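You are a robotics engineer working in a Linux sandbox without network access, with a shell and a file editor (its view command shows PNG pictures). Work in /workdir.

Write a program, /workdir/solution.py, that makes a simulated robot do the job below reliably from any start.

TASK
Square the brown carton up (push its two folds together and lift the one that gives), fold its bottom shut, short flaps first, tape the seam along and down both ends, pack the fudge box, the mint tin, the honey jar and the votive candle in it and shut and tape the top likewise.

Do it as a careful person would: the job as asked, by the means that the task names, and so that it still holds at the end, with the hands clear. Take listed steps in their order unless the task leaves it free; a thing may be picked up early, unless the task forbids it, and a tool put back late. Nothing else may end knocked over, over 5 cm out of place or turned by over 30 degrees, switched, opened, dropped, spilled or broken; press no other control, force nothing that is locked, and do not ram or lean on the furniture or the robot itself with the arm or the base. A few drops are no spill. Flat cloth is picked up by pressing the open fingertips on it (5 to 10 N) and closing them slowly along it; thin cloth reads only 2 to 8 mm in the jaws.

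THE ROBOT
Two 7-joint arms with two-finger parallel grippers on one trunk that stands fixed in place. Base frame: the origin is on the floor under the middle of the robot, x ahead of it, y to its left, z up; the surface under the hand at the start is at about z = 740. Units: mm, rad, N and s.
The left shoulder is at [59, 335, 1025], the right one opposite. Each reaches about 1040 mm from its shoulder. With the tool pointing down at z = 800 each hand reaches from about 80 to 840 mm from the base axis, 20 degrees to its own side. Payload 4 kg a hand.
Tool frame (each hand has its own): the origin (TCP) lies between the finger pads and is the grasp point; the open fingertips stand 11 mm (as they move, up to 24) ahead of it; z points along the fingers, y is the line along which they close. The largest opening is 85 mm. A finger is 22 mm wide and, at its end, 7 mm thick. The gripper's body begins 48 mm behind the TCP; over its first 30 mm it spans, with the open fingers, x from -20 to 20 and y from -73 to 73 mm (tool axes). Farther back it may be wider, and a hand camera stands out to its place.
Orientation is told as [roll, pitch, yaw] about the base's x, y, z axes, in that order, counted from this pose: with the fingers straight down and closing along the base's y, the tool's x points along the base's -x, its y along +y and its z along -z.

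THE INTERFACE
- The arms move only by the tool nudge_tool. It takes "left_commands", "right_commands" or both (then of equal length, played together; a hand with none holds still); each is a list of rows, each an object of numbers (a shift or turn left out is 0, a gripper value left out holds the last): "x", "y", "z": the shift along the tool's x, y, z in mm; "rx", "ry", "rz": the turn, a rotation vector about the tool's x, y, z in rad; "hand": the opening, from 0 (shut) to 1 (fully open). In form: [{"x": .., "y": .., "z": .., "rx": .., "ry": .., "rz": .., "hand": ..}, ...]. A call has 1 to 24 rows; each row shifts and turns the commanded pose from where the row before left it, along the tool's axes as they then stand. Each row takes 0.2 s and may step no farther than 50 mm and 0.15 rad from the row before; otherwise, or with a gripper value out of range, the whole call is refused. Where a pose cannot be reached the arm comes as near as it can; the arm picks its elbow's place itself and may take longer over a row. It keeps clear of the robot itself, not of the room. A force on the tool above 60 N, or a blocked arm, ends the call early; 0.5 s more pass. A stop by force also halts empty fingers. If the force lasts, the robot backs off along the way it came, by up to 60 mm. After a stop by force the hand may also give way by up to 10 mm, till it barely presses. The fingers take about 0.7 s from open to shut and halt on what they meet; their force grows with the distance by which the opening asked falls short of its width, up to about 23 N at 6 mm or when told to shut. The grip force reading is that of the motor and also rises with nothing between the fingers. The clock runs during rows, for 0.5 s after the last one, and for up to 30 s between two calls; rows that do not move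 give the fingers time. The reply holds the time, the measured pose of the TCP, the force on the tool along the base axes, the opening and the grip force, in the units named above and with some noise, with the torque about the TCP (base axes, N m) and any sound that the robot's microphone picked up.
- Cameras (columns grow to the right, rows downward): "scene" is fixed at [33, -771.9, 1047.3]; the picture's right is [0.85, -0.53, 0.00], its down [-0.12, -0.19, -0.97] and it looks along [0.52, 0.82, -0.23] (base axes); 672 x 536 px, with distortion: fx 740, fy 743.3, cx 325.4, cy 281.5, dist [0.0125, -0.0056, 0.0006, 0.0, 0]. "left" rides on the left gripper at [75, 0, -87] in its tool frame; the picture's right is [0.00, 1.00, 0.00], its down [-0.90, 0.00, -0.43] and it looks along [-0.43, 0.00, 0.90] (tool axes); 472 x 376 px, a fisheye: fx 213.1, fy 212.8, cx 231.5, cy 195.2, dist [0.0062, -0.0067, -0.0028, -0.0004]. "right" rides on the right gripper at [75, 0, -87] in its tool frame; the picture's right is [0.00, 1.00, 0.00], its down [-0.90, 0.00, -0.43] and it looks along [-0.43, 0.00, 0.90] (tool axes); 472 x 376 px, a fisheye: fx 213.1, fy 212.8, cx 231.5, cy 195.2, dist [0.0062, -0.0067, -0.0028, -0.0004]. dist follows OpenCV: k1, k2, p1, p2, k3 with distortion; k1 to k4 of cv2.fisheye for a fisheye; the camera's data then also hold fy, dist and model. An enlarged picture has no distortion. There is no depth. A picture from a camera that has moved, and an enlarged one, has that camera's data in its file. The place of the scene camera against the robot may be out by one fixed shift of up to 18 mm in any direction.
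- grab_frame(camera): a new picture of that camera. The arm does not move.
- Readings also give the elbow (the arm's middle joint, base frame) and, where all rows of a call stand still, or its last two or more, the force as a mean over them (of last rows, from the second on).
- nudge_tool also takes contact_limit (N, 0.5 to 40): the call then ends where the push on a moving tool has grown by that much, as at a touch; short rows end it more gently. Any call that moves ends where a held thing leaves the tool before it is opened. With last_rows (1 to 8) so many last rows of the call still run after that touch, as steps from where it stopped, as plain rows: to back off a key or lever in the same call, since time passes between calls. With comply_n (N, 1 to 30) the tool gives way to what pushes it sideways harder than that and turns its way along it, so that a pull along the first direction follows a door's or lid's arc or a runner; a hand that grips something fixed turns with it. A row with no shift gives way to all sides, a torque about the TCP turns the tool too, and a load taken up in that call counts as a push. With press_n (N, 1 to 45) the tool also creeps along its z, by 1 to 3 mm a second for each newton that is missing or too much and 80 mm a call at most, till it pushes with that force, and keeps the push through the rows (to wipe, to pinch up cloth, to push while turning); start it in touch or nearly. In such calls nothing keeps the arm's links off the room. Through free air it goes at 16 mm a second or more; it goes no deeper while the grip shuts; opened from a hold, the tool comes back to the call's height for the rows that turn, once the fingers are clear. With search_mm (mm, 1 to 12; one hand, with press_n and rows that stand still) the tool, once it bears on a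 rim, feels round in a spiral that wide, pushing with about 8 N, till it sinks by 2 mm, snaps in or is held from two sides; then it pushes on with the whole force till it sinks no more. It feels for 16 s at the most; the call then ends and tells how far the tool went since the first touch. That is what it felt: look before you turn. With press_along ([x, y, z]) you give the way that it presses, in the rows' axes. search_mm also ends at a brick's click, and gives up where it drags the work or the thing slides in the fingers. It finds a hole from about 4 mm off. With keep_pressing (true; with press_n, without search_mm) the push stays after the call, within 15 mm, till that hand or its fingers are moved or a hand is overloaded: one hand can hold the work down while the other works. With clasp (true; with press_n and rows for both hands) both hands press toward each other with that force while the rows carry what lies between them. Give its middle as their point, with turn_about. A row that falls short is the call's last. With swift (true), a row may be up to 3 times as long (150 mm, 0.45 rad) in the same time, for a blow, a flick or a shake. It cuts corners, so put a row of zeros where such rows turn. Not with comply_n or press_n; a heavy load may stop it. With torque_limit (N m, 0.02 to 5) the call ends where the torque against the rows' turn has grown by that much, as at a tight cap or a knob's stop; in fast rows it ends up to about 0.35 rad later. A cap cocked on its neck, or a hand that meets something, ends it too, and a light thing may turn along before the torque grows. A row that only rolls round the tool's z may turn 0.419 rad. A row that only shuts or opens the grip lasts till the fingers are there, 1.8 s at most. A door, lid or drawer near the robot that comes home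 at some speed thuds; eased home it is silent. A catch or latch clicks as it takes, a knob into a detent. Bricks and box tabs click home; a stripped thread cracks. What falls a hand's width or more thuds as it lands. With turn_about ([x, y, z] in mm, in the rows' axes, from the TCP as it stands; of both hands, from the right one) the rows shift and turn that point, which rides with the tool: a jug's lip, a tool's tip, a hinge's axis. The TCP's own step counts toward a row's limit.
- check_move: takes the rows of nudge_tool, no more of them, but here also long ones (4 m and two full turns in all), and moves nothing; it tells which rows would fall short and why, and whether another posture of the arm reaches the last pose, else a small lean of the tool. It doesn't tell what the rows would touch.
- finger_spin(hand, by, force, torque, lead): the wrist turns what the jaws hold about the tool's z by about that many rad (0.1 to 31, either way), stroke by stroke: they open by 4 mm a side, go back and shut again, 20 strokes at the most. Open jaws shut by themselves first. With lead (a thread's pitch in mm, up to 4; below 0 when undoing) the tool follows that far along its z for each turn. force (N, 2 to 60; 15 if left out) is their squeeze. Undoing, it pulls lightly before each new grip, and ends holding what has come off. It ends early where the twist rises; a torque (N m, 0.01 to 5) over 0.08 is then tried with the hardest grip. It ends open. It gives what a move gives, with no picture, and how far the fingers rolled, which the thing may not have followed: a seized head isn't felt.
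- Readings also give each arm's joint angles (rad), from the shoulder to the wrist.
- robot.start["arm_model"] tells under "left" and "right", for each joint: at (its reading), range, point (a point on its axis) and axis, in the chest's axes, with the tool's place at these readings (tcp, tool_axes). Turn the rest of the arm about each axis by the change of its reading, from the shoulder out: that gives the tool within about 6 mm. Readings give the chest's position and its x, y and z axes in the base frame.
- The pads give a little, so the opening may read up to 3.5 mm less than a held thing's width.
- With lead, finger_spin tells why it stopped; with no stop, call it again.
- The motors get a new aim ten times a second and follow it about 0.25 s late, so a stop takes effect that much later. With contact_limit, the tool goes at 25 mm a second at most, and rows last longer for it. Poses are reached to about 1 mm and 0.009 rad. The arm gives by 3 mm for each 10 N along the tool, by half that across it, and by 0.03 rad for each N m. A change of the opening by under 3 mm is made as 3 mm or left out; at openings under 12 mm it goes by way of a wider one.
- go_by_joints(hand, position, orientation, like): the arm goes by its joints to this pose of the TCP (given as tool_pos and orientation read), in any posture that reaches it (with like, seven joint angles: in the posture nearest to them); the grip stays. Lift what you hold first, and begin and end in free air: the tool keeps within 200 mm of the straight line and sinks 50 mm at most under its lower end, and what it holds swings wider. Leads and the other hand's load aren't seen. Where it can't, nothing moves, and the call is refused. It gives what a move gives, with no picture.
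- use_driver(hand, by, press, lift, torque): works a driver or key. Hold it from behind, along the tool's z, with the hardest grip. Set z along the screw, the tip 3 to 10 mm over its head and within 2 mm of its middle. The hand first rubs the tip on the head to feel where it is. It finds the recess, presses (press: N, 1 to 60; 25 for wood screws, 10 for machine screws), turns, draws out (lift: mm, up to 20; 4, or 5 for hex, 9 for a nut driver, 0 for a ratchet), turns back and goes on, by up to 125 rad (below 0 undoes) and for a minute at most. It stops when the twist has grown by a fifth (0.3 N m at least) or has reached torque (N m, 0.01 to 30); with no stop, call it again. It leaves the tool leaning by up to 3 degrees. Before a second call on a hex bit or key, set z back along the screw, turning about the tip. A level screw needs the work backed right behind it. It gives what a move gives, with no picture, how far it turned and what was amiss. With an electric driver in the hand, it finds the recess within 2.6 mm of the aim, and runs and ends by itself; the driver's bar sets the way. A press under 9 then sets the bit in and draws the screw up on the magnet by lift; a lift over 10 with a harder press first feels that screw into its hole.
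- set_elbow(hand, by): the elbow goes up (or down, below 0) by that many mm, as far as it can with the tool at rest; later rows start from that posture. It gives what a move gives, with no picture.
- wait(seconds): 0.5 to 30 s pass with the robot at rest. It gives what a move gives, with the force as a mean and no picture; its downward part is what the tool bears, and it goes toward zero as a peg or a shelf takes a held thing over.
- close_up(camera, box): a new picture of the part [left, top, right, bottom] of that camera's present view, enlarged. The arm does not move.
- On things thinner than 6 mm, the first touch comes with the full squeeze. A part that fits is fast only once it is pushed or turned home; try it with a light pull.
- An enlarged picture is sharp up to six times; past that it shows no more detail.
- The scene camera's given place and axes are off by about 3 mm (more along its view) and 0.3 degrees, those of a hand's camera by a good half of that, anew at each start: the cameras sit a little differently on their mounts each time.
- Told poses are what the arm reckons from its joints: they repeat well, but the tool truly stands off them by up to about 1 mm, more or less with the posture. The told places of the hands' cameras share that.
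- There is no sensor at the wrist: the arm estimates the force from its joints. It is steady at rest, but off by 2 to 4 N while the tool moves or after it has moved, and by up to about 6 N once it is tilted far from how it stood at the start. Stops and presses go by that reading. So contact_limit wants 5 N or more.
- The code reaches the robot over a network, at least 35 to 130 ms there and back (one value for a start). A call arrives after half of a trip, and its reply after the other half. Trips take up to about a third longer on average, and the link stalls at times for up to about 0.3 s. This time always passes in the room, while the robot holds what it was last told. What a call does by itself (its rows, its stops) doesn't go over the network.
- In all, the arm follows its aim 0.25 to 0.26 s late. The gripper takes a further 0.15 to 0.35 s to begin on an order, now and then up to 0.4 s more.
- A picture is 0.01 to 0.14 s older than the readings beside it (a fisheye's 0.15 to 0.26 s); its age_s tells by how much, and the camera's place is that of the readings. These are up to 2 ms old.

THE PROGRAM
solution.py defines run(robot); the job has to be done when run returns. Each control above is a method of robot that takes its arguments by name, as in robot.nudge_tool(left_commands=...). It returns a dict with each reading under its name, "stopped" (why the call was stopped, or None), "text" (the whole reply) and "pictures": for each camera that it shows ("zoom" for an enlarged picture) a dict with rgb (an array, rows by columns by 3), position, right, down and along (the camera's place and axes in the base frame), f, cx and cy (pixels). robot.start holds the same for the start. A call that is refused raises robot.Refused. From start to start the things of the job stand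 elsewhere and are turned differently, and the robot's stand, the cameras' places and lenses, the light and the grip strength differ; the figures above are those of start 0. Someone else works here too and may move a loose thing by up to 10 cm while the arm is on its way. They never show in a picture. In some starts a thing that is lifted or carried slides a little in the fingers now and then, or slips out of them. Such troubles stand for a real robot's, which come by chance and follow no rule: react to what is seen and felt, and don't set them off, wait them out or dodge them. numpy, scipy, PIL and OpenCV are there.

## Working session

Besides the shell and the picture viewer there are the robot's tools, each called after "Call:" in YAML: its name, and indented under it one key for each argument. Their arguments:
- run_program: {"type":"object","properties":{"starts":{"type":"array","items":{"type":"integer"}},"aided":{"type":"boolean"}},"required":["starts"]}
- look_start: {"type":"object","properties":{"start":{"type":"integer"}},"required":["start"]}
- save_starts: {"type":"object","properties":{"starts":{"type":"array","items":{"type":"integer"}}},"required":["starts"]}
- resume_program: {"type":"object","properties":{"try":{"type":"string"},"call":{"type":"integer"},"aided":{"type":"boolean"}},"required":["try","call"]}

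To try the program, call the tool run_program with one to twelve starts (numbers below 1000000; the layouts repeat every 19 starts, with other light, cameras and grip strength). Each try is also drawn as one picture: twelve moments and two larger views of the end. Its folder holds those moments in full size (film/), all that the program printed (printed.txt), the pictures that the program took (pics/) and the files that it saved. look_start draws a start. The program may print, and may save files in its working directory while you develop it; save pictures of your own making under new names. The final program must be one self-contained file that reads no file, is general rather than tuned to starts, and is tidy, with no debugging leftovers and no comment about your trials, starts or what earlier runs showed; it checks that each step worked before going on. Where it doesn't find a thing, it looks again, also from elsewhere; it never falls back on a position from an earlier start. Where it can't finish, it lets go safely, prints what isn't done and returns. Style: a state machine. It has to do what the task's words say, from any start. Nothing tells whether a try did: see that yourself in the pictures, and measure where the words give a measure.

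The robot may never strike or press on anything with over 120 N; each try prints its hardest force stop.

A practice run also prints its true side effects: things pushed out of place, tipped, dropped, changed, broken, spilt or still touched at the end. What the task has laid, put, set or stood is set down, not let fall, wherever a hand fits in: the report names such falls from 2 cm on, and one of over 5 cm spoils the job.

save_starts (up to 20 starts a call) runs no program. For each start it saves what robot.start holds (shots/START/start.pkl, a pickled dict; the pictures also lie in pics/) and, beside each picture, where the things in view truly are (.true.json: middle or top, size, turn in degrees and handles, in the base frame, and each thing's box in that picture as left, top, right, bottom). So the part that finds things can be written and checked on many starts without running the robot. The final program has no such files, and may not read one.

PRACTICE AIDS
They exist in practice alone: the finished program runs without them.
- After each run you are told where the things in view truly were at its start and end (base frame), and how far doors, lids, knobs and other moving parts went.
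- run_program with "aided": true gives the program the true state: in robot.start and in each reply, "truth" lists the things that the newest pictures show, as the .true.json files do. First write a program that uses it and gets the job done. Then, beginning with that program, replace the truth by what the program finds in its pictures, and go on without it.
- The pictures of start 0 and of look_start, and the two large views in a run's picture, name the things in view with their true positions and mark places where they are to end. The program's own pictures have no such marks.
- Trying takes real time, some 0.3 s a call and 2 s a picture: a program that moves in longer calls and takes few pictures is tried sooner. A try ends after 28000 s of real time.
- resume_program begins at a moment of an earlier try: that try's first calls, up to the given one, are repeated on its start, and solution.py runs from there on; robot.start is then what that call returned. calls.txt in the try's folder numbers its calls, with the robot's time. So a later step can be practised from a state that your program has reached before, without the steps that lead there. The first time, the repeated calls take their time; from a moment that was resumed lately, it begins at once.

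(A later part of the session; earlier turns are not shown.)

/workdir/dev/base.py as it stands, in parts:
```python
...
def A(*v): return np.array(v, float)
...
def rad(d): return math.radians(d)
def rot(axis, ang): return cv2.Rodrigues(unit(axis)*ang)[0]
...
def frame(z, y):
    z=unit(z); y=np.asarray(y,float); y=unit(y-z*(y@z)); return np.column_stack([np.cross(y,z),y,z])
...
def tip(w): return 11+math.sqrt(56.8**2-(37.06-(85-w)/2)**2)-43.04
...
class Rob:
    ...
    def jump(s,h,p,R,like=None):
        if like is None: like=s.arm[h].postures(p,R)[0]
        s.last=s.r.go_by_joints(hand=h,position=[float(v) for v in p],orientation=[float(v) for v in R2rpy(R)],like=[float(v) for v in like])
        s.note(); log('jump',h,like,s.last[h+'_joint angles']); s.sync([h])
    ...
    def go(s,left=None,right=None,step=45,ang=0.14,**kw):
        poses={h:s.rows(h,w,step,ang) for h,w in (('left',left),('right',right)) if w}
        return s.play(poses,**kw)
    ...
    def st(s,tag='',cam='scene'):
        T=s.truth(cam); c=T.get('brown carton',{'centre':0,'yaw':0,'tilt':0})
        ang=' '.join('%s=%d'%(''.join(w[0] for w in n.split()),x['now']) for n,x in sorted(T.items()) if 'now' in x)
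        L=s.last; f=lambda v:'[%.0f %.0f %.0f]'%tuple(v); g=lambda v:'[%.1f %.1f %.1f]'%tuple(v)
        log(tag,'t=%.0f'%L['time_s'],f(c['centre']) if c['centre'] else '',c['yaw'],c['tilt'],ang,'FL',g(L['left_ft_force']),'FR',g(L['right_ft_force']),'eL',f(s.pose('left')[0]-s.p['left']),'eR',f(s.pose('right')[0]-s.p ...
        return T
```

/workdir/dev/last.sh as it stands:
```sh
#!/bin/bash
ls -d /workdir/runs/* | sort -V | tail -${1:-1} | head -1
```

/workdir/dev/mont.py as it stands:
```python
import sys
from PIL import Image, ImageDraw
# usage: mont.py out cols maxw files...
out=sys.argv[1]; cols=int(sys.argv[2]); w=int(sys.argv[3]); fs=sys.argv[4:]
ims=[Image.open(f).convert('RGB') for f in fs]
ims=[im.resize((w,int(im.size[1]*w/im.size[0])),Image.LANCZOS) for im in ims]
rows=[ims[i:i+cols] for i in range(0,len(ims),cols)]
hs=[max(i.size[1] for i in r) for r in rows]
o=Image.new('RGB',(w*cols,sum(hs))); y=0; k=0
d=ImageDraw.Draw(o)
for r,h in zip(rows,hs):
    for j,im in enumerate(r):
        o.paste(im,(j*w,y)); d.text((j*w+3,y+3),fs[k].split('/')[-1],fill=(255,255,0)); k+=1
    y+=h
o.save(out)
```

```bash
cd /workdir; cat $(dev/last.sh)/log.txt | sed -E 's/ (bb|bt|fb|ft|lt|rb|rt)=0//g';  D=$(dev/last.sh); python3 dev/mont.py pics/m.png 3 500 $(ls $D/pics/*.png | tail -6)
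```

```text
start t=54 [428 -84 853] -86.0 84 bw=96 lb=0 lw=84 rw=84 FL [0.3 3.0 7.1] FR [-0.5 0.3 -2.0] eL [1 -1 5] eR [0 0 0]
{'name': 'brown carton left bottom flap', 'centre': [348.0, -156.0, 964.0], 'handles': [[320.0, -182.0, 964.0]], 'moves': 'turns', 'axis': [0.07, -1.0, 0.0], 'pivot': [386.0, -153.0, 964.0], 'now': 0.0, 'shut_open': [90.0, 0.0]}
tilt t=57 [429 -89 853] -86.0 87 bw=93 lb=0 lw=86 rw=86 FL [0.5 3.4 7.8] FR [0.6 0.3 -1.1] eL [0 -2 5] eR [0 0 -0]
sq t=58 [429 -93 853] -86.0 89 bw=91 lb=0 lw=88 rw=88 FL [-0.3 3.6 8.3] FR [0.7 0.2 -1.2] eL [0 -2 6] eR [0 0 -0]
left wall [434.0, -168.0, 965.0] [439.0, -242.0, 964.0] [-1.0, -0.07, 0.0]
left bottom [349.0, -173.0, 965.0] [387.0, -171.0, 965.0] [0.07, -1.0, 0.0]
left top [519.0, -162.0, 965.0] [481.0, -164.0, 965.0] [-0.07, 1.0, 0.0]
front bottom [340.0, -99.0, 853.0] [378.0, -97.0, 853.0] [0.0, 0.02, 1.0]
front top [517.0, -87.0, 853.0] [479.0, -90.0, 853.0] [0.0, -0.02, -1.0]
back wall [439.0, -247.0, 854.0] [439.0, -247.0, 744.0] [-1.0, -0.07, 0.0]
back bottom [351.0, -253.0, 854.0] [389.0, -250.0, 854.0] [0.0, -0.02, -1.0]
back top [528.0, -241.0, 854.0] [490.0, -243.0, 854.0] [0.0, 0.02, 1.0]
right wall [434.0, -173.0, 742.0] [429.0, -98.0, 743.0] [-1.0, -0.07, 0.0]
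right bottom [350.0, -178.0, 742.0] [388.0, -176.0, 742.0] [-0.07, 1.0, 0.0]
right top [519.0, -167.0, 742.0] [481.0, -169.0, 742.0] [0.07, -1.0, 0.0]
over t=62 [429 -93 853] -86.0 89 bw=91 lb=0 lw=88 rw=88 FL [-0.7 3.1 7.9] FR [1.8 -0.9 0.5] eL [0 -2 6] eR [-1 0 -1]
a 45 t=64 [429 -93 853] -86.0 89 bw=91 lb=41 lw=88 rw=88 FL [-0.4 3.1 7.0] FR [-0.6 -1.2 5.9] eL [0 -2 6] eR [-1 0 0]
   TXT stopped in row 6 (left hand): the held thing left the tool; the commanded pose is now the measured one
STOP stopped in row 6 (left hand): the held thing left the tool; the commanded pose is now the measured one
a 90 t=66 [442 -101 853] -74.0 86 bw=93 fb=-1 lb=60 lw=86 rw=86 FL [0.5 2.5 -0.6] FR [1.5 -0.8 0.4] eL [2 -1 6] eR [0 0 0]
pic t=66 [442 -101 853] -74.0 86 bw=93 fb=-1 lb=60 lw=86 rw=86 FL [0.5 2.5 -0.6] FR [1.5 -0.8 0.4] eL [2 -1 6] eR [0 0 0]
a 0 t=69 [445 -103 853] -75.0 84 bw=95 fb=-2 lb=42 lw=84 rw=84 FL [1.0 2.5 -1.5] FR [1.6 -0.5 -1.0] eL [2 -1 5] eR [-0 1 -0]
pic t=69 [445 -103 853] -75.0 84 bw=95 fb=-2 lb=42 lw=84 rw=84 FL [1.0 2.5 -1.5] FR [1.6 -0.5 -1.0] eL [2 -1 5] eR [-0 1 -0]
   TXT right hand out of reach, approached as far as the arm can: row 13 (row 13: joint 4 at its end (1 is at the shoulder); short by 5.0 mm and 0.07 rad)
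a 110 t=73 [470 -102 852] -73.0 81 bw=99 fb=-5 lb=43 lw=80 rw=80 FL [1.1 2.0 -0.9] FR [0.6 -1.6 -1.0] eL [2 -1 5] eR [-10 -1 2]
   TXT right hand out of reach, approached as far as the arm can: row 1 (row 1: joint 4 at its end (1 is at the shoulder); short by 4.0 mm and 0.07 rad)
a 125 t=74 [471 -102 852] -73.0 81 bw=99 fb=-5 lb=43 lw=80 rw=80 FL [1.2 2.0 -1.1] FR [1.4 0.4 -1.7] eL [2 -1 5] eR [-19 -2 2]
pic t=74 [471 -102 852] -73.0 81 bw=99 fb=-5 lb=43 lw=80 rw=80 FL [1.2 2.0 -1.1] FR [1.4 0.4 -1.7] eL [2 -1 5] eR [-19 -2 2]
a 20 t=77 [471 -102 852] -73.0 81 bw=99 fb=-5 lb=43 lw=80 rw=80 FL [0.7 1.9 -0.6] FR [-0.3 0.5 0.4] eL [2 -1 5] eR [-3 -5 18]
pic t=77 [471 -102 852] -73.0 81 bw=99 fb=-5 lb=43 lw=80 rw=80 FL [0.7 1.9 -0.6] FR [-0.3 0.5 0.4] eL [2 -1 5] eR [-3 -5 18]
```

View /workdir/pics/m.png

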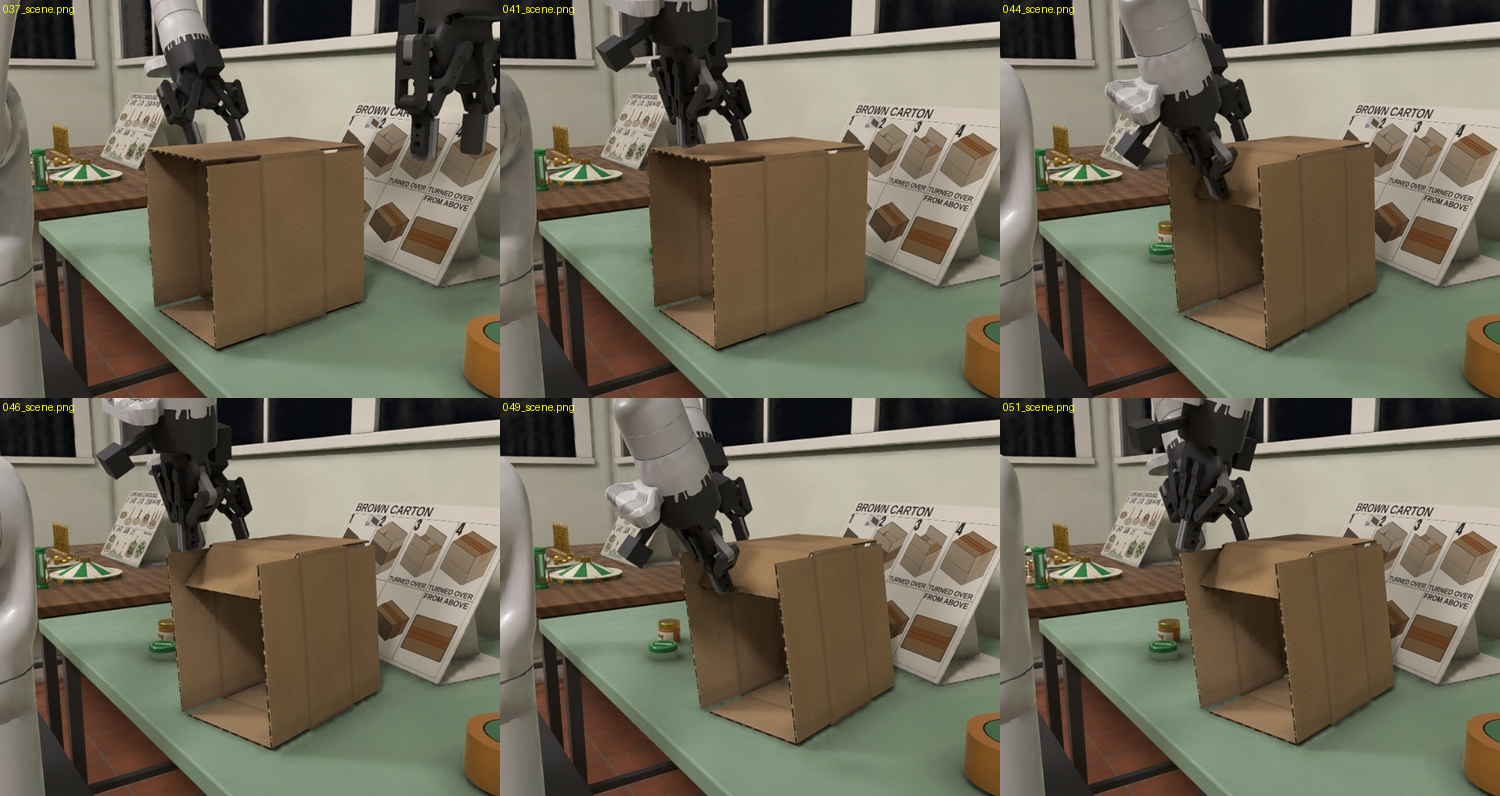

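```bash
cd /workdir; grep -n "" runs/011_start0/calls.txt | sed -n '25,30p'; cat dev/base.py > solution.py; cat >> solution.py <<'EOF'
def run(robot):
    b=Rob(robot)
    eu=A(math.cos(rad(4)),math.sin(rad(4)),0); ev=np.cross(Z,eu); o=A(430.5,-121,740)
    P=lambda u,v,z:o+eu*u+ev*v+Z*z
    R=rot(eu,rad(-30))@frame(-Z,eu)
    L=lambda v,z,R:P(0,v,z)-R[:,2]*tip(68)+R[:,0]*11
    b.p['left']=L(30+2,218.5,R); b.R['left']=R
    T=b.st('start',None)
    top=np.array(T['left wall']['centre'])+Z*1.75
    Rr=rot(eu,rad(25))@frame(-Z,-eu)
    Rt=lambda v,z:top+ev*v+Z*z-Rr[:,2]*tip(68)-Rr[:,0]*11
    b.go(right=[(Rt(-55,40),Rr),(Rt(-55,8),Rr)]); b.go(right=[(Rt(-55,-11),Rr)],step=4); b.st('press')
    b.go(left=[(b.p['left']+ev*40+Z*40,None)]); b.st('left off',None)
    b.go(right=[(Rt(-58,-11),Rr)],step=4); T=b.st('sq',None)
    h=np.array(T['left bottom']['pivot'])
    def F(a,pitch,r=55,extra=0):
        R=rot(eu,rad(-15))@rot(ev,rad(-pitch))@frame(-Z,ev)
        a=rad(a); d=-eu*math.cos(a)-Z*math.sin(a); n=Z*math.cos(a)-eu*math.sin(a)
        c=h+d*r+n*(3.5+extra)
        return (c-R[:,2]*tip(0)+R[:,0]*11,R,0)
    b.go(left=[(b.p['left']+Z*60,None,0)])
    b.jump('left',*F(0,10,55,90)[:2]); b.go(left=[F(0,10,55,10)]); b.st('over')
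    def arc(a0,a1):
        b.go(left=[F(a,10+max(0,a-60)*0.6) for a in np.linspace(a0,a1,int(abs(a1-a0)/8)+2)[1:]]); b.st('a %d'%a1,None)
    arc(0,15); arc(15,30); arc(30,-5); arc(-5,60); arc(60,0); arc(0,90); b.st('pic'); arc(90,10); b.st('pic')
    arc(10,110); arc(110,125); b.st('pic'); arc(125,20); b.st('pic')
    b.go(left=[F(20,10,55,60)]); b.go(right=[(Rt(-58,30),Rr)],step=6); b.st('free')
EOF
```

```text
25:25 54.2 s nudge_tool
26:26 56.9 s nudge_tool
27:27 56.9 s grab_frame
28:28 57.7 s nudge_tool
29:29 61.0 s nudge_tool
30:30 61.9 s nudge_tool
```

Call:
resume_program:
  try: "011_start0"
  call: 28
  aided: true

```text
start 0: the program ran to its end; ended at 104 s after 26 calls; force stops 0; side effects: none; picture: runs/012_start0/film.png
truly, at the start (base frame, mm): brown carton middle [431.0, -118.0, 742.0], turned -86.0 degrees; fudge box middle [534.0, 71.0, 755.0], turned -25.0 degrees; brown carton inside top [386.0, -121.0, 818.0], turned -86.0 degrees; mint tin middle [408.0, 101.0, 752.0], turned 139.0 degrees; honey jar middle [459.0, 184.0, 761.0], turned -97.0 degrees; votive candle middle [539.0, 175.0, 759.0], turned -90.0 degrees; brown carton back top flap middle [530.0, -261.0, 751.0], turned to 0.0 degrees (shut 90.0, open 0.0); brown carton back wall middle [442.0, -268.0, 751.0], turned to 178.0 degrees (shut 90.0, open 0.0); brown carton right top flap middle [529.0, -296.0, 744.0], turned to -0.0 degrees (shut 90.0, open 0.0); brown carton right wall middle [444.0, -303.0, 744.0], turned to 2.0 degrees (shut 90.0, open 0.0); brown carton front top flap middle [519.0, -112.0, 742.0], turned to 0.0 degrees (shut 90.0, open 0.0); brown carton left top flap middle [513.0, -77.0, 748.0], turned to 0.0 degrees (shut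 90.0, open 0.0); brown carton left wall middle [428.0, -83.0, 748.0], turned to 2.0 degrees (shut 90.0, open 0.0); brown carton back bottom flap middle [353.0, -274.0, 751.0], turned to 0.0 degrees (shut 90.0, open 0.0); brown carton right bottom flap middle [360.0, -309.0, 744.0], turned to -0.0 degrees (shut 90.0, open 0.0); brown carton front bottom flap middle [342.0, -125.0, 742.0], turned to 0.0 degrees (shut 90.0, open 0.0)
truly, at the end (base frame, mm): brown carton middle [495.0, -66.0, 742.0], turned -114.0 degrees; fudge box middle [535.0, 71.0, 755.0], turned -25.0 degrees; brown carton inside top [454.0, -48.0, 818.0], turned -114.0 degrees; mint tin middle [443.0, 102.0, 752.0], turned 148.0 degrees; honey jar middle [459.0, 184.0, 761.0], turned -97.0 degrees; votive candle middle [539.0, 175.0, 759.0], turned -90.0 degrees; brown carton left bottom flap middle [432.0, 2.0, 762.0], turned to 0.8 degrees (shut 90.0, open 0.0); brown carton front bottom flap middle [414.0, -30.0, 742.0], turned to 0.0 degrees (shut 90.0, open 0.0); brown carton back bottom flap middle [355.0, -164.0, 779.0], turned to -0.3 degrees (shut 90.0, open 0.0); brown carton back wall middle [436.0, -200.0, 779.0], turned to 167.2 degrees (shut 90.0, open 0.0); brown carton right bottom flap middle [343.0, -200.0, 759.0], turned to 0.9 degrees (shut 90.0, open 0.0); brown carton left wall middle [510.0, -32.0, 762.0], turned to 12.8 degrees (shut 90.0, open 0.0); brown carton back top flap middle [517.0, -236.0, 779.0], turned to 0.0 degrees (shut 90.0, open 0.0); brown carton right wall middle [421.0, -234.0, 758.0], turned to 12.8 degrees (shut 90.0, open 0.0); brown carton right top flap middle [499.0, -268.0, 758.0], turned to 0.1 degrees (shut 90.0, open 0.0); brown carton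 left top flap middle [588.0, -66.0, 762.0], turned to -0.0 degrees (shut 90.0, open 0.0)
truly, parts that move: brown carton back top flap turns from 90 (shut) to 0 (open) degrees: 0 at the start, 0 to 0 on the way, 0 at the end; brown carton back wall turns from 90 (shut) to 0 (open) degrees: 178 at the start, 91.3 to 178 on the way, 167.2 at the end; brown carton right top flap turns from 90 (shut) to 0 (open) degrees: -0 at the start, -0 to 0.2 on the way, 0.1 at the end; brown carton right wall turns from 90 (shut) to 0 (open) degrees: 2 at the start, 2 to 88.7 on the way, 12.8 at the end; brown carton front top flap turns from 90 (shut) to 0 (open) degrees: 0 at the start, 0 to 1.3 on the way, 0.5 at the end; brown carton left top flap turns from 90 (shut) to 0 (open) degrees: 0 at the start, 0 to 0 on the way, -0 at the end; brown carton left wall turns from 90 (shut) to 0 (open) degrees: 2 at the start, 2 to 88.7 on the way, 12.8 at the end; brown carton back bottom flap turns from 90 (shut) to 0 (open) degrees: 0 at the start, -0.3 to 0 on the way, -0.3 at the end
```

```bash
cd /workdir; cat $(dev/last.sh)/log.txt | sed -E 's/ (bb|bt|fb|ft|lt|rb|rt)=0//g';  D=$(dev/last.sh); python3 dev/mont.py pics/m.png 3 500 $(ls $D/pics/*.png | tail -6)
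```

```text
start t=58 [429 -93 853] -86.0 89 bw=91 lb=0 lw=88 rw=88 FL [-0.3 3.6 8.3] FR [0.7 0.2 -1.2] eL [1 -2 6] eR [0 0 0]
press t=62 [429 -93 853] -86.0 89 bw=91 lb=0 lw=88 rw=88 FL [0.1 3.3 8.2] FR [-2.5 -0.4 19.8] eL [1 -2 6] eR [0 1 10]
   TXT stopped in row 2 (left hand): the held thing left the tool; the commanded pose is now the measured one
STOP stopped in row 2 (left hand): the held thing left the tool; the commanded pose is now the measured one
left off t=64 [429 -93 857] -87.0 88 bw=93 lb=0 lw=86 rw=86 FL [0.0 1.0 -0.2] FR [-0.6 -0.4 3.7] eL [0 0 0] eR [0 1 12]
sq t=65 [422 -17 760] -89.0 9 bw=147 ft=1 lb=0 lw=32 rw=32 FL [-0.1 1.0 -0.1] FR [-0.3 -0.1 -1.2] eL [0 0 0] eR [1 1 9]
jump left [ 0.95  0.17  0.07  2.18 -0.03  0.48  2.19] [0.941, 0.169, 0.054, 2.176, -0.028, 0.482, 2.18]
over t=79 [422 -17 761] -89.0 10 bw=147 ft=1 lb=0 lw=32 rw=32 FL [-0.7 1.0 -0.3] FR [-0.2 1.2 0.0] eL [0 1 0] eR [1 1 9]
a 15 t=80 [422 -17 759] -89.0 7 bw=155 ft=1 lb=0 lw=24 rw=24 FL [0.0 1.3 0.7] FR [-0.1 1.2 0.1] eL [0 0 0] eR [1 1 9]
a 30 t=81 [422 -17 759] -89.0 7 bw=162 ft=1 lb=0 lw=17 rw=17 FL [-1.1 0.8 1.0] FR [-0.1 1.3 0.2] eL [-0 0 0] eR [1 1 9]
a -5 t=83 [422 -17 761] -89.0 10 bw=161 ft=1 lb=0 lw=18 rw=18 FL [-0.2 1.5 -1.6] FR [-0.1 1.3 0.2] eL [-0 -0 1] eR [1 1 9]
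a 60 t=85 [429 -22 766] -91.0 8 bw=177 fb=-1 lb=1 lw=2 rw=2 FL [-0.5 0.4 2.5] FR [0.4 0.4 1.0] eL [-0 -0 1] eR [1 1 9]
a 0 t=87 [427 -20 761] -90.0 10 bw=169 lb=1 lw=10 rw=10 FL [0.1 1.3 -1.3] FR [-0.1 0.6 1.4] eL [0 -0 0] eR [1 1 9]
a 90 t=90 [453 -35 782] -98.0 18 bw=178 fb=-1 lb=1 lw=2 rw=2 FL [-5.9 3.2 16.0] FR [2.1 0.8 1.0] eL [-1 -2 7] eR [0 1 9]
pic t=90 [453 -35 782] -98.0 18 bw=178 fb=-1 lb=1 lw=2 rw=2 FL [-5.9 3.2 16.0] FR [2.1 0.8 1.0] eL [-1 -2 7] eR [0 1 9]
a 10 t=93 [458 -34 759] -97.0 9 bw=170 lb=1 lw=9 rw=9 FL [0.8 1.1 -0.9] FR [1.8 1.5 1.8] eL [0 0 1] eR [1 1 9]
pic t=93 [458 -34 759] -97.0 9 bw=170 lb=1 lw=9 rw=9 FL [0.8 1.1 -0.9] FR [1.8 1.5 1.8] eL [0 0 1] eR [1 1 9]
a 110 t=96 [488 -62 742] -111.0 0 bw=167 lb=0 lw=12 rw=12 FL [-2.8 3.0 -0.5] FR [0.9 -0.1 1.5] eL [-0 0 0] eR [1 1 9]
a 125 t=97 [495 -66 742] -114.0 0 bw=167 lb=0 lw=12 rw=12 FL [-2.2 2.8 -0.4] FR [-0.9 -1.7 1.4] eL [-0 0 0] eR [0 1 9]
pic t=97 [495 -66 742] -114.0 0 bw=167 lb=0 lw=12 rw=12 FL [-2.2 2.8 -0.4] FR [-0.9 -1.7 1.4] eL [-0 0 0] eR [0 1 9]
a 20 t=101 [495 -66 742] -114.0 0 bw=167 lb=0 lw=12 rw=12 FL [0.6 1.2 -1.3] FR [-1.1 -1.1 0.8] eL [-1 1 0] eR [1 1 9]
pic t=101 [495 -66 742] -114.0 0 bw=167 lb=0 lw=12 rw=12 FL [0.6 1.2 -1.3] FR [-1.1 -1.1 0.8] eL [-1 1 0] eR [1 1 9]
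free t=104 [495 -66 742] -114.0 0 bw=167 lb=0 lw=12 rw=12 FL [0.5 2.0 -2.4] FR [0.6 -1.6 -1.2] eL [-1 0 -0] eR [1 1 10]
```

View /workdir/pics/m.png

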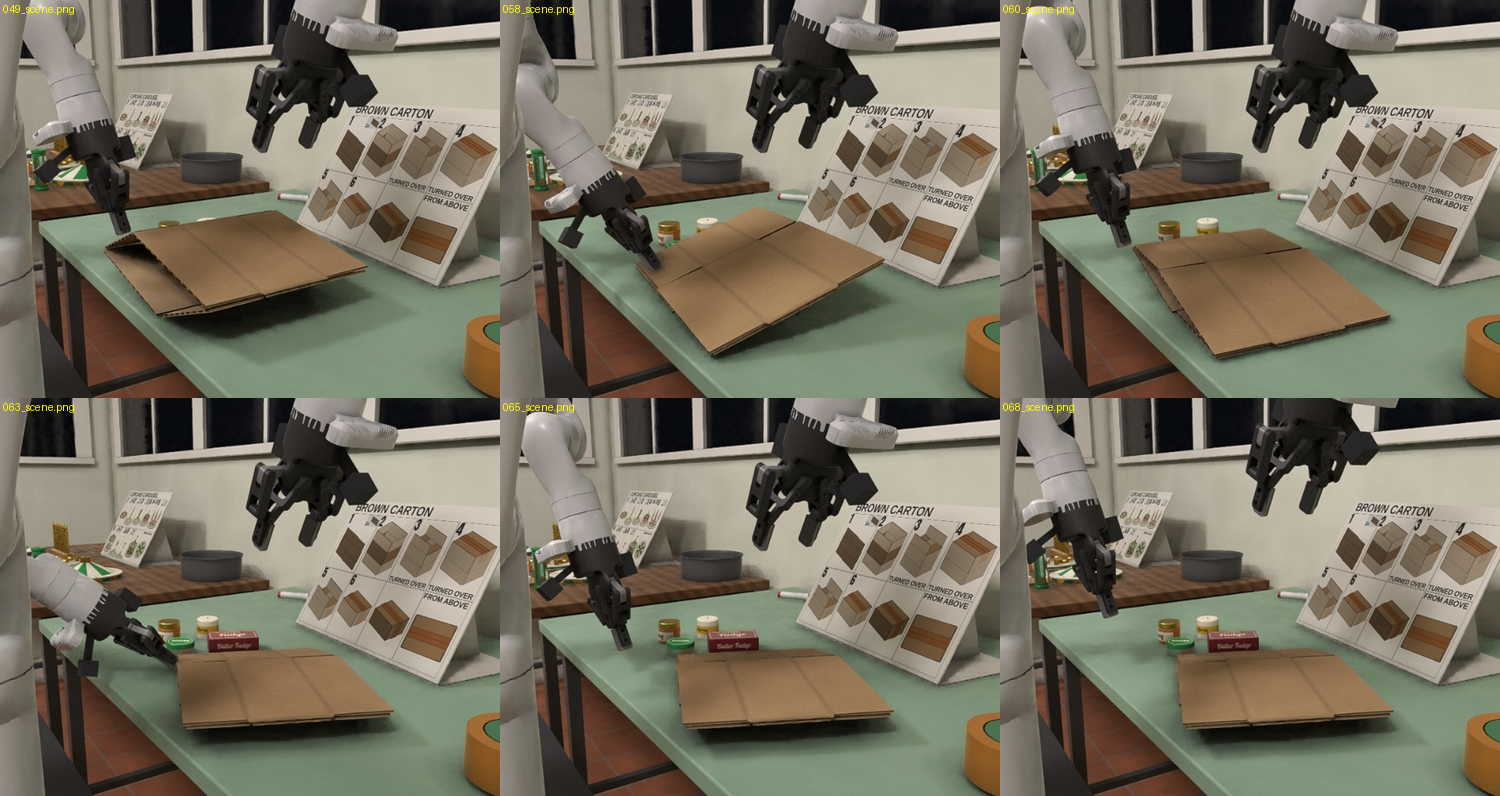

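```bash
cd /workdir; ls; ls dev runs; cat dev/base.py
```

```text
dev
pics
runs
shots
solution.py
start0
dev:
base.py
cam.py
last.sh
mont.py

runs:
002_start2
003_start0
004_start0
005_start0
006_start0
007_start0
008_start0
009_start0
010_start0
011_start0
012_start0
import math, json
import numpy as np
import cv2
from scipy.spatial.transform import Rotation as Rot
np.set_printoptions(precision=2, suppress=True, linewidth=200)
R0 = np.diag([-1.0, 1.0, -1.0])
LOGF=[]
def log(*a):
    if not LOGF: LOGF.append(open('log.txt','w'))
    print(*a,file=LOGF[0],flush=True)
def A(*v): return np.array(v, float)
Z=A(0,0,1); X=A(1,0,0); Y=A(0,1,0)
def unit(v):
    v=np.asarray(v,float); return v/np.linalg.norm(v)
def rad(d): return math.radians(d)
def rot(axis, ang): return cv2.Rodrigues(unit(axis)*ang)[0]
def rotvec(R): return Rot.from_matrix(R).as_rotvec()
def rpy2R(o): return Rot.from_euler('xyz', o).as_matrix() @ R0
def R2rpy(R): return Rot.from_matrix(R@R0.T).as_euler('xyz')
def frame(z, y):
    z=unit(z); y=np.asarray(y,float); y=unit(y-z*(y@z)); return np.column_stack([np.cross(y,z),y,z])
def framex(z,x): return frame(z,np.cross(z,x))
def tip(w): return 11+math.sqrt(56.8**2-(37.06-(85-w)/2)**2)-43.04
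class Arm:
    def __init__(s,start,h):
        m=start['arm_model'][h]; C=np.array(start['chest axes'],float).T; c=np.array(start['chest position'],float)
        s.at=np.array(m['at']); s.lo,s.hi=np.array(m['range']).T
        s.pt=np.array(m['point'])@C.T+c; s.ax=np.array([unit(a) for a in m['axis']])@C.T
        s.tcp=C@np.array(m['tcp'])+c; s.R=Rot.from_matrix(C@np.array(m['tool_axes']).T).as_matrix()
    def fk(s,q):
        R=np.eye(3); t=np.zeros(3); pts=np.empty((7,3)); axs=np.empty((7,3))
        for i in range(7):
            pts[i]=R@s.pt[i]+t; axs[i]=R@s.ax[i]
            Q=cv2.Rodrigues(axs[i]*(q[i]-s.at[i]))[0]
            R=Q@R; t=Q@(t-pts[i])+pts[i]
        return R@s.tcp+t,R@s.R,pts,axs
    def ik(s,p,R,q,iters=40,clip=True):
        q=np.array(q,float)
        for _ in range(iters):
            pp,RR,pts,axs=s.fk(q)
            e=np.r_[(p-pp)/300,cv2.Rodrigues(R@RR.T)[0].ravel()]
            n=np.linalg.norm(e)
            if n<1e-3: return q,True
            J=np.vstack([np.cross(axs,pp-pts).T/300,axs.T])
            d=J.T@np.linalg.solve(J@J.T+1e-3*np.eye(6),e)
            q=q+d*min(1,0.5/np.abs(d).max())
            if clip: q=np.clip(q,s.lo+0.02,s.hi-0.02)
        return q,False
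    def postures(s,p,R,n=40):
        rng=np.random.default_rng(0); out=[]
        for _ in range(n):
            q0=rng.uniform([-1.5,0,-2,0.6,-2.5,-1.8,-3],[1.5,1.3,2,2.3,2.5,1.8,3])
            q,ok=s.ik(p,R,q0,clip=False)
            q=(q+np.pi)%(2*np.pi)-np.pi
            m=np.minimum(q-s.lo,s.hi-q).min()
            if ok and m>0.03: out.append((min(m,0.7)+s.fk(q)[2][3][2]/300-0.1*abs(q[4])-0.1*abs(q[2]),q))
        return [q for _,q in sorted(out,key=lambda x:-x[0])]
class Rob:
    def __init__(s, robot):
        s.r=robot; s.last=robot.start; s.p={}; s.R={}
        s.arm={h:Arm(robot.start,h) for h in ('left','right')}
        s.sync()
    def sync(s,hs=('left','right')):
        for h in hs:
            s.p[h]=np.array(s.last[h+'_tool_pos']); s.R[h]=rpy2R(s.last[h+'_orientation'])
    def pose(s,h): return np.array(s.last[h+'_tool_pos']),rpy2R(s.last[h+'_orientation'])
    def note(s):
        keys=tuple(k for k in s.last if k not in('text',))
        for l in s.last['text'].split('\n'):
            if not l.startswith(('time_s','left_','right_','chest','left joints','right joints')): log('   TXT',l[:400])
    def jump(s,h,p,R,like=None):
        if like is None: like=s.arm[h].postures(p,R)[0]
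        s.last=s.r.go_by_joints(hand=h,position=[float(v) for v in p],orientation=[float(v) for v in R2rpy(R)],like=[float(v) for v in like])
        s.note(); log('jump',h,like,s.last[h+'_joint angles']); s.sync([h])
    def rows(s,h,way,step=45,ang=0.14):
        p,R=s.p[h],s.R[h]; out=[]
        for w in way:
            q,Q=w[0],w[1]
            q=p if q is None else np.asarray(q,float); Q=R if Q is None else Q
            rv=rotvec(R.T@Q)
            n=max(1,int(math.ceil(max(np.linalg.norm(q-p)/step,np.linalg.norm(rv)/ang))))
            for i in range(1,n+1):
                out.append((p+(q-p)*i/n, R@Rot.from_rotvec(rv*i/n).as_matrix(), w[2] if len(w)>2 else None))
            p,R=q,Q
        return out
    def play(s, poses, **kw):
        n=max(len(v) for v in poses.values())
        for k in range(0,n,24):
            args={}
            for h,v in poses.items():
                v=v+[v[-1]]*(n-len(v)); p,R=s.p[h],s.R[h]; rows=[]
                for q,Q,g in v[k:k+24]:
                    d=R.T@(q-p); rv=rotvec(R.T@Q)
                    row=dict(zip(('x','y','z','rx','ry','rz'),map(float,[*d,*rv])))
                    if g is not None: row['hand']=float(g)
                    rows.append(row); p,R=q,Q
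                args[h+'_commands']=rows; s.p[h],s.R[h]=p,R
            s.last=s.r.nudge_tool(**args,**kw); s.note()
            if s.last['stopped']:
                log('STOP',s.last['stopped']); s.sync(poses); break
            if 'press_n' in kw or 'comply_n' in kw: s.sync(poses)
            for h in poses:
                if np.linalg.norm(s.pose(h)[0]-s.p[h])>30: log('FAR',h,s.pose(h)[0]-s.p[h],s.last[h+'_joint angles']); s.sync([h])
        return s.last
    def go(s,left=None,right=None,step=45,ang=0.14,**kw):
        poses={h:s.rows(h,w,step,ang) for h,w in (('left',left),('right',right)) if w}
        return s.play(poses,**kw)
    def truth(s,cam='scene'):
        r=s.r.grab_frame(camera=cam) if cam else s.last
        t=r['truth']; t=t['things'] if isinstance(t,dict) else t
        return {x['name'].replace('brown carton ','').replace(' flap',''):x for x in t}
    def st(s,tag='',cam='scene'):
        T=s.truth(cam); c=T.get('brown carton',{'centre':0,'yaw':0,'tilt':0})
        ang=' '.join('%s=%d'%(''.join(w[0] for w in n.split()),x['now']) for n,x in sorted(T.items()) if 'now' in x)
        L=s.last; f=lambda v:'[%.0f %.0f %.0f]'%tuple(v); g=lambda v:'[%.1f %.1f %.1f]'%tuple(v)
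        log(tag,'t=%.0f'%L['time_s'],f(c['centre']) if c['centre'] else '',c['yaw'],c['tilt'],ang,'FL',g(L['left_ft_force']),'FR',g(L['right_ft_force']),'eL',f(s.pose('left')[0]-s.p['left']),'eR',f(s.pose('right')[0]-s.p['right']))
        return T
```

```bash
cd /workdir; cat dev/cam.py; cat dev/mont.py; cat dev/last.sh; sed -n '/^# ---- experiment/,$p' solution.py | head -100; tail -60 solution.py
```

```text
import json, numpy as np, cv2
from PIL import Image
def load(path):
    d=json.load(open(path.replace('.png','.json')))
    for k in ('position','right','down','along'): d[k]=np.array(d[k],float)
    d['rgb']=np.array(Image.open(path).convert('RGB')); return d
def project(pic,P):
    P=np.asarray(P,float); d=P-pic['position']
    x,y,z=d@pic['right'],d@pic['down'],d@pic['along']
    k=pic.get('dist'); m=pic.get('model'); fy=pic.get('fy',pic['f'])
    if m=='fisheye':
        r=np.hypot(x,y)+1e-9; t=np.arctan2(r,z); t2=t*t
        s=t*(1+t2*(k[0]+t2*(k[1]+t2*(k[2]+t2*k[3]))))/r; a,b=x*s,y*s
    else:
        z=np.maximum(z,1e-3); a,b=x/z,y/z
        if k is not None:
            r2=a*a+b*b; s=1+r2*(k[0]+r2*(k[1]+r2*k[4]))
            a,b=a*s+2*k[2]*a*b+k[3]*(r2+2*a*a), b*s+k[2]*(r2+2*b*b)+2*k[3]*a*b
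    return np.stack([pic['cx']+pic['f']*a,pic['cy']+fy*b],-1)
def ray(pic,uv):
    uv=np.asarray(uv,float); a=(uv[...,0]-pic['cx'])/pic['f']; b=(uv[...,1]-pic['cy'])/pic.get('fy',pic['f'])
    k=pic.get('dist'); m=pic.get('model')
    if m=='fisheye':
        rd=np.hypot(a,b)+1e-9; t=rd.copy()
        for _ in range(8):
            t2=t*t; t=rd/(1+t2*(k[0]+t2*(k[1]+t2*(k[2]+t2*k[3]))))
        x,y,z=a/rd*np.sin(t),b/rd*np.sin(t),np.cos(t)
    else:
        x,y=a,b
        if k is not None:
            for _ in range(8):
                r2=x*x+y*y; s=1+r2*(k[0]+r2*(k[1]+r2*k[4]))
                x,y=(a-2*k[2]*x*y-k[3]*(r2+2*x*x))/s,(b-k[2]*(r2+2*y*y)-2*k[3]*x*y)/s
        z=np.ones_like(x)
    v=x[...,None]*pic['right']+y[...,None]*pic['down']+z[...,None]*pic['along']
    return v/np.linalg.norm(v,axis=-1,keepdims=True)
def onz(pic,uv,z):
    v=ray(pic,uv); return pic['position']+v*((z-pic['position'][2])/v[...,2])[...,None]
def plane(pic,o,u,v,ur,vr,res=1.0):
    a=np.arange(ur[0],ur[1],res); b=np.arange(vr[0],vr[1],res)
    P=np.asarray(o,float)+a[None,:,None]*np.asarray(u,float)+b[:,None,None]*np.asarray(v,float)
    uv=project(pic,P).astype(np.float32)
    return cv2.remap(pic['rgb'],uv[...,0],uv[...,1],cv2.INTER_CUBIC)
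def grid(im,ur,vr,res,step=20):
    im=im.copy()
    for a in np.arange(np.ceil(ur[0]/step)*step,ur[1],step):
        x=int(round((a-ur[0])/res)); ov=im.copy(); cv2.line(ov,(x,0),(x,im.shape[0]),(255,255,255),1); im=cv2.addWeighted(ov,.35,im,.65,0); cv2.putText(im,'%d'%a,(x+2,10),0,.35,(255,255,0))
    for a in np.arange(np.ceil(vr[0]/step)*step,vr[1],step):
        y=int(round((a-vr[0])/res)); ov=im.copy(); cv2.line(ov,(0,y),(im.shape[1],y),(255,255,255),1); im=cv2.addWeighted(ov,.35,im,.65,0); cv2.putText(im,'%d'%a,(2,y-2),0,.35,(255,255,0))
    return im
import sys
from PIL import Image, ImageDraw
# usage: mont.py out cols maxw files...
out=sys.argv[1]; cols=int(sys.argv[2]); w=int(sys.argv[3]); fs=sys.argv[4:]
ims=[Image.open(f).convert('RGB') for f in fs]
ims=[im.resize((w,int(im.size[1]*w/im.size[0])),Image.LANCZOS) for im in ims]
rows=[ims[i:i+cols] for i in range(0,len(ims),cols)]
hs=[max(i.size[1] for i in r) for r in rows]
o=Image.new('RGB',(w*cols,sum(hs))); y=0; k=0
d=ImageDraw.Draw(o)
for r,h in zip(rows,hs):
    for j,im in enumerate(r):
        o.paste(im,(j*w,y)); d.text((j*w+3,y+3),fs[k].split('/')[-1],fill=(255,255,0)); k+=1
    y+=h
o.save(out)
#!/bin/bash
ls -d /workdir/runs/* | sort -V | tail -${1:-1} | head -1
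        return out
    def play(s, poses, **kw):
        n=max(len(v) for v in poses.values())
        for k in range(0,n,24):
            args={}
            for h,v in poses.items():
                v=v+[v[-1]]*(n-len(v)); p,R=s.p[h],s.R[h]; rows=[]
                for q,Q,g in v[k:k+24]:
                    d=R.T@(q-p); rv=rotvec(R.T@Q)
                    row=dict(zip(('x','y','z','rx','ry','rz'),map(float,[*d,*rv])))
                    if g is not None: row['hand']=float(g)
                    rows.append(row); p,R=q,Q
                args[h+'_commands']=rows; s.p[h],s.R[h]=p,R
            s.last=s.r.nudge_tool(**args,**kw); s.note()
            if s.last['stopped']:
                log('STOP',s.last['stopped']); s.sync(poses); break
            if 'press_n' in kw or 'comply_n' in kw: s.sync(poses)
            for h in poses:
                if np.linalg.norm(s.pose(h)[0]-s.p[h])>30: log('FAR',h,s.pose(h)[0]-s.p[h],s.last[h+'_joint angles']); s.sync([h])
        return s.last
    def go(s,left=None,right=None,step=45,ang=0.14,**kw):
        poses={h:s.rows(h,w,step,ang) for h,w in (('left',left),('right',right)) if w}
        return s.play(poses,**kw)
    def truth(s,cam='scene'):
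        r=s.r.grab_frame(camera=cam) if cam else s.last
        t=r['truth']; t=t['things'] if isinstance(t,dict) else t
        return {x['name'].replace('brown carton ','').replace(' flap',''):x for x in t}
    def st(s,tag='',cam='scene'):
        T=s.truth(cam); c=T.get('brown carton',{'centre':0,'yaw':0,'tilt':0})
        ang=' '.join('%s=%d'%(''.join(w[0] for w in n.split()),x['now']) for n,x in sorted(T.items()) if 'now' in x)
        L=s.last; f=lambda v:'[%.0f %.0f %.0f]'%tuple(v); g=lambda v:'[%.1f %.1f %.1f]'%tuple(v)
        log(tag,'t=%.0f'%L['time_s'],f(c['centre']) if c['centre'] else '',c['yaw'],c['tilt'],ang,'FL',g(L['left_ft_force']),'FR',g(L['right_ft_force']),'eL',f(s.pose('left')[0]-s.p['left']),'eR',f(s.pose('right')[0]-s.p['right']))
        return T
def run(robot):
    b=Rob(robot)
    eu=A(math.cos(rad(4)),math.sin(rad(4)),0); ev=np.cross(Z,eu); o=A(430.5,-121,740)
    P=lambda u,v,z:o+eu*u+ev*v+Z*z
    R=rot(eu,rad(-30))@frame(-Z,eu)
    L=lambda v,z,R:P(0,v,z)-R[:,2]*tip(68)+R[:,0]*11
    b.p['left']=L(30+2,218.5,R); b.R['left']=R
    T=b.st('start',None)
    top=np.array(T['left wall']['centre'])+Z*1.75
    Rr=rot(eu,rad(25))@frame(-Z,-eu)
    Rt=lambda v,z:top+ev*v+Z*z-Rr[:,2]*tip(68)-Rr[:,0]*11
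    b.go(right=[(Rt(-55,40),Rr),(Rt(-55,8),Rr)]); b.go(right=[(Rt(-55,-11),Rr)],step=4); b.st('press')
    b.go(left=[(b.p['left']+ev*40+Z*40,None)]); b.st('left off',None)
    b.go(right=[(Rt(-58,-11),Rr)],step=4); T=b.st('sq',None)
    h=np.array(T['left bottom']['pivot'])
    def F(a,pitch,r=55,extra=0):
        R=rot(eu,rad(-15))@rot(ev,rad(-pitch))@frame(-Z,ev)
        a=rad(a); d=-eu*math.cos(a)-Z*math.sin(a); n=Z*math.cos(a)-eu*math.sin(a)
        c=h+d*r+n*(3.5+extra)
        return (c-R[:,2]*tip(0)+R[:,0]*11,R,0)
    b.go(left=[(b.p['left']+Z*60,None,0)])
    b.jump('left',*F(0,10,55,90)[:2]); b.go(left=[F(0,10,55,10)]); b.st('over')
    def arc(a0,a1):
        b.go(left=[F(a,10+max(0,a-60)*0.6) for a in np.linspace(a0,a1,int(abs(a1-a0)/8)+2)[1:]]); b.st('a %d'%a1,None)
    arc(0,15); arc(15,30); arc(30,-5); arc(-5,60); arc(60,0); arc(0,90); b.st('pic'); arc(90,10); b.st('pic')
    arc(10,110); arc(110,125); b.st('pic'); arc(125,20); b.st('pic')
    b.go(left=[F(20,10,55,60)]); b.go(right=[(Rt(-58,30),Rr)],step=6); b.st('free')
```

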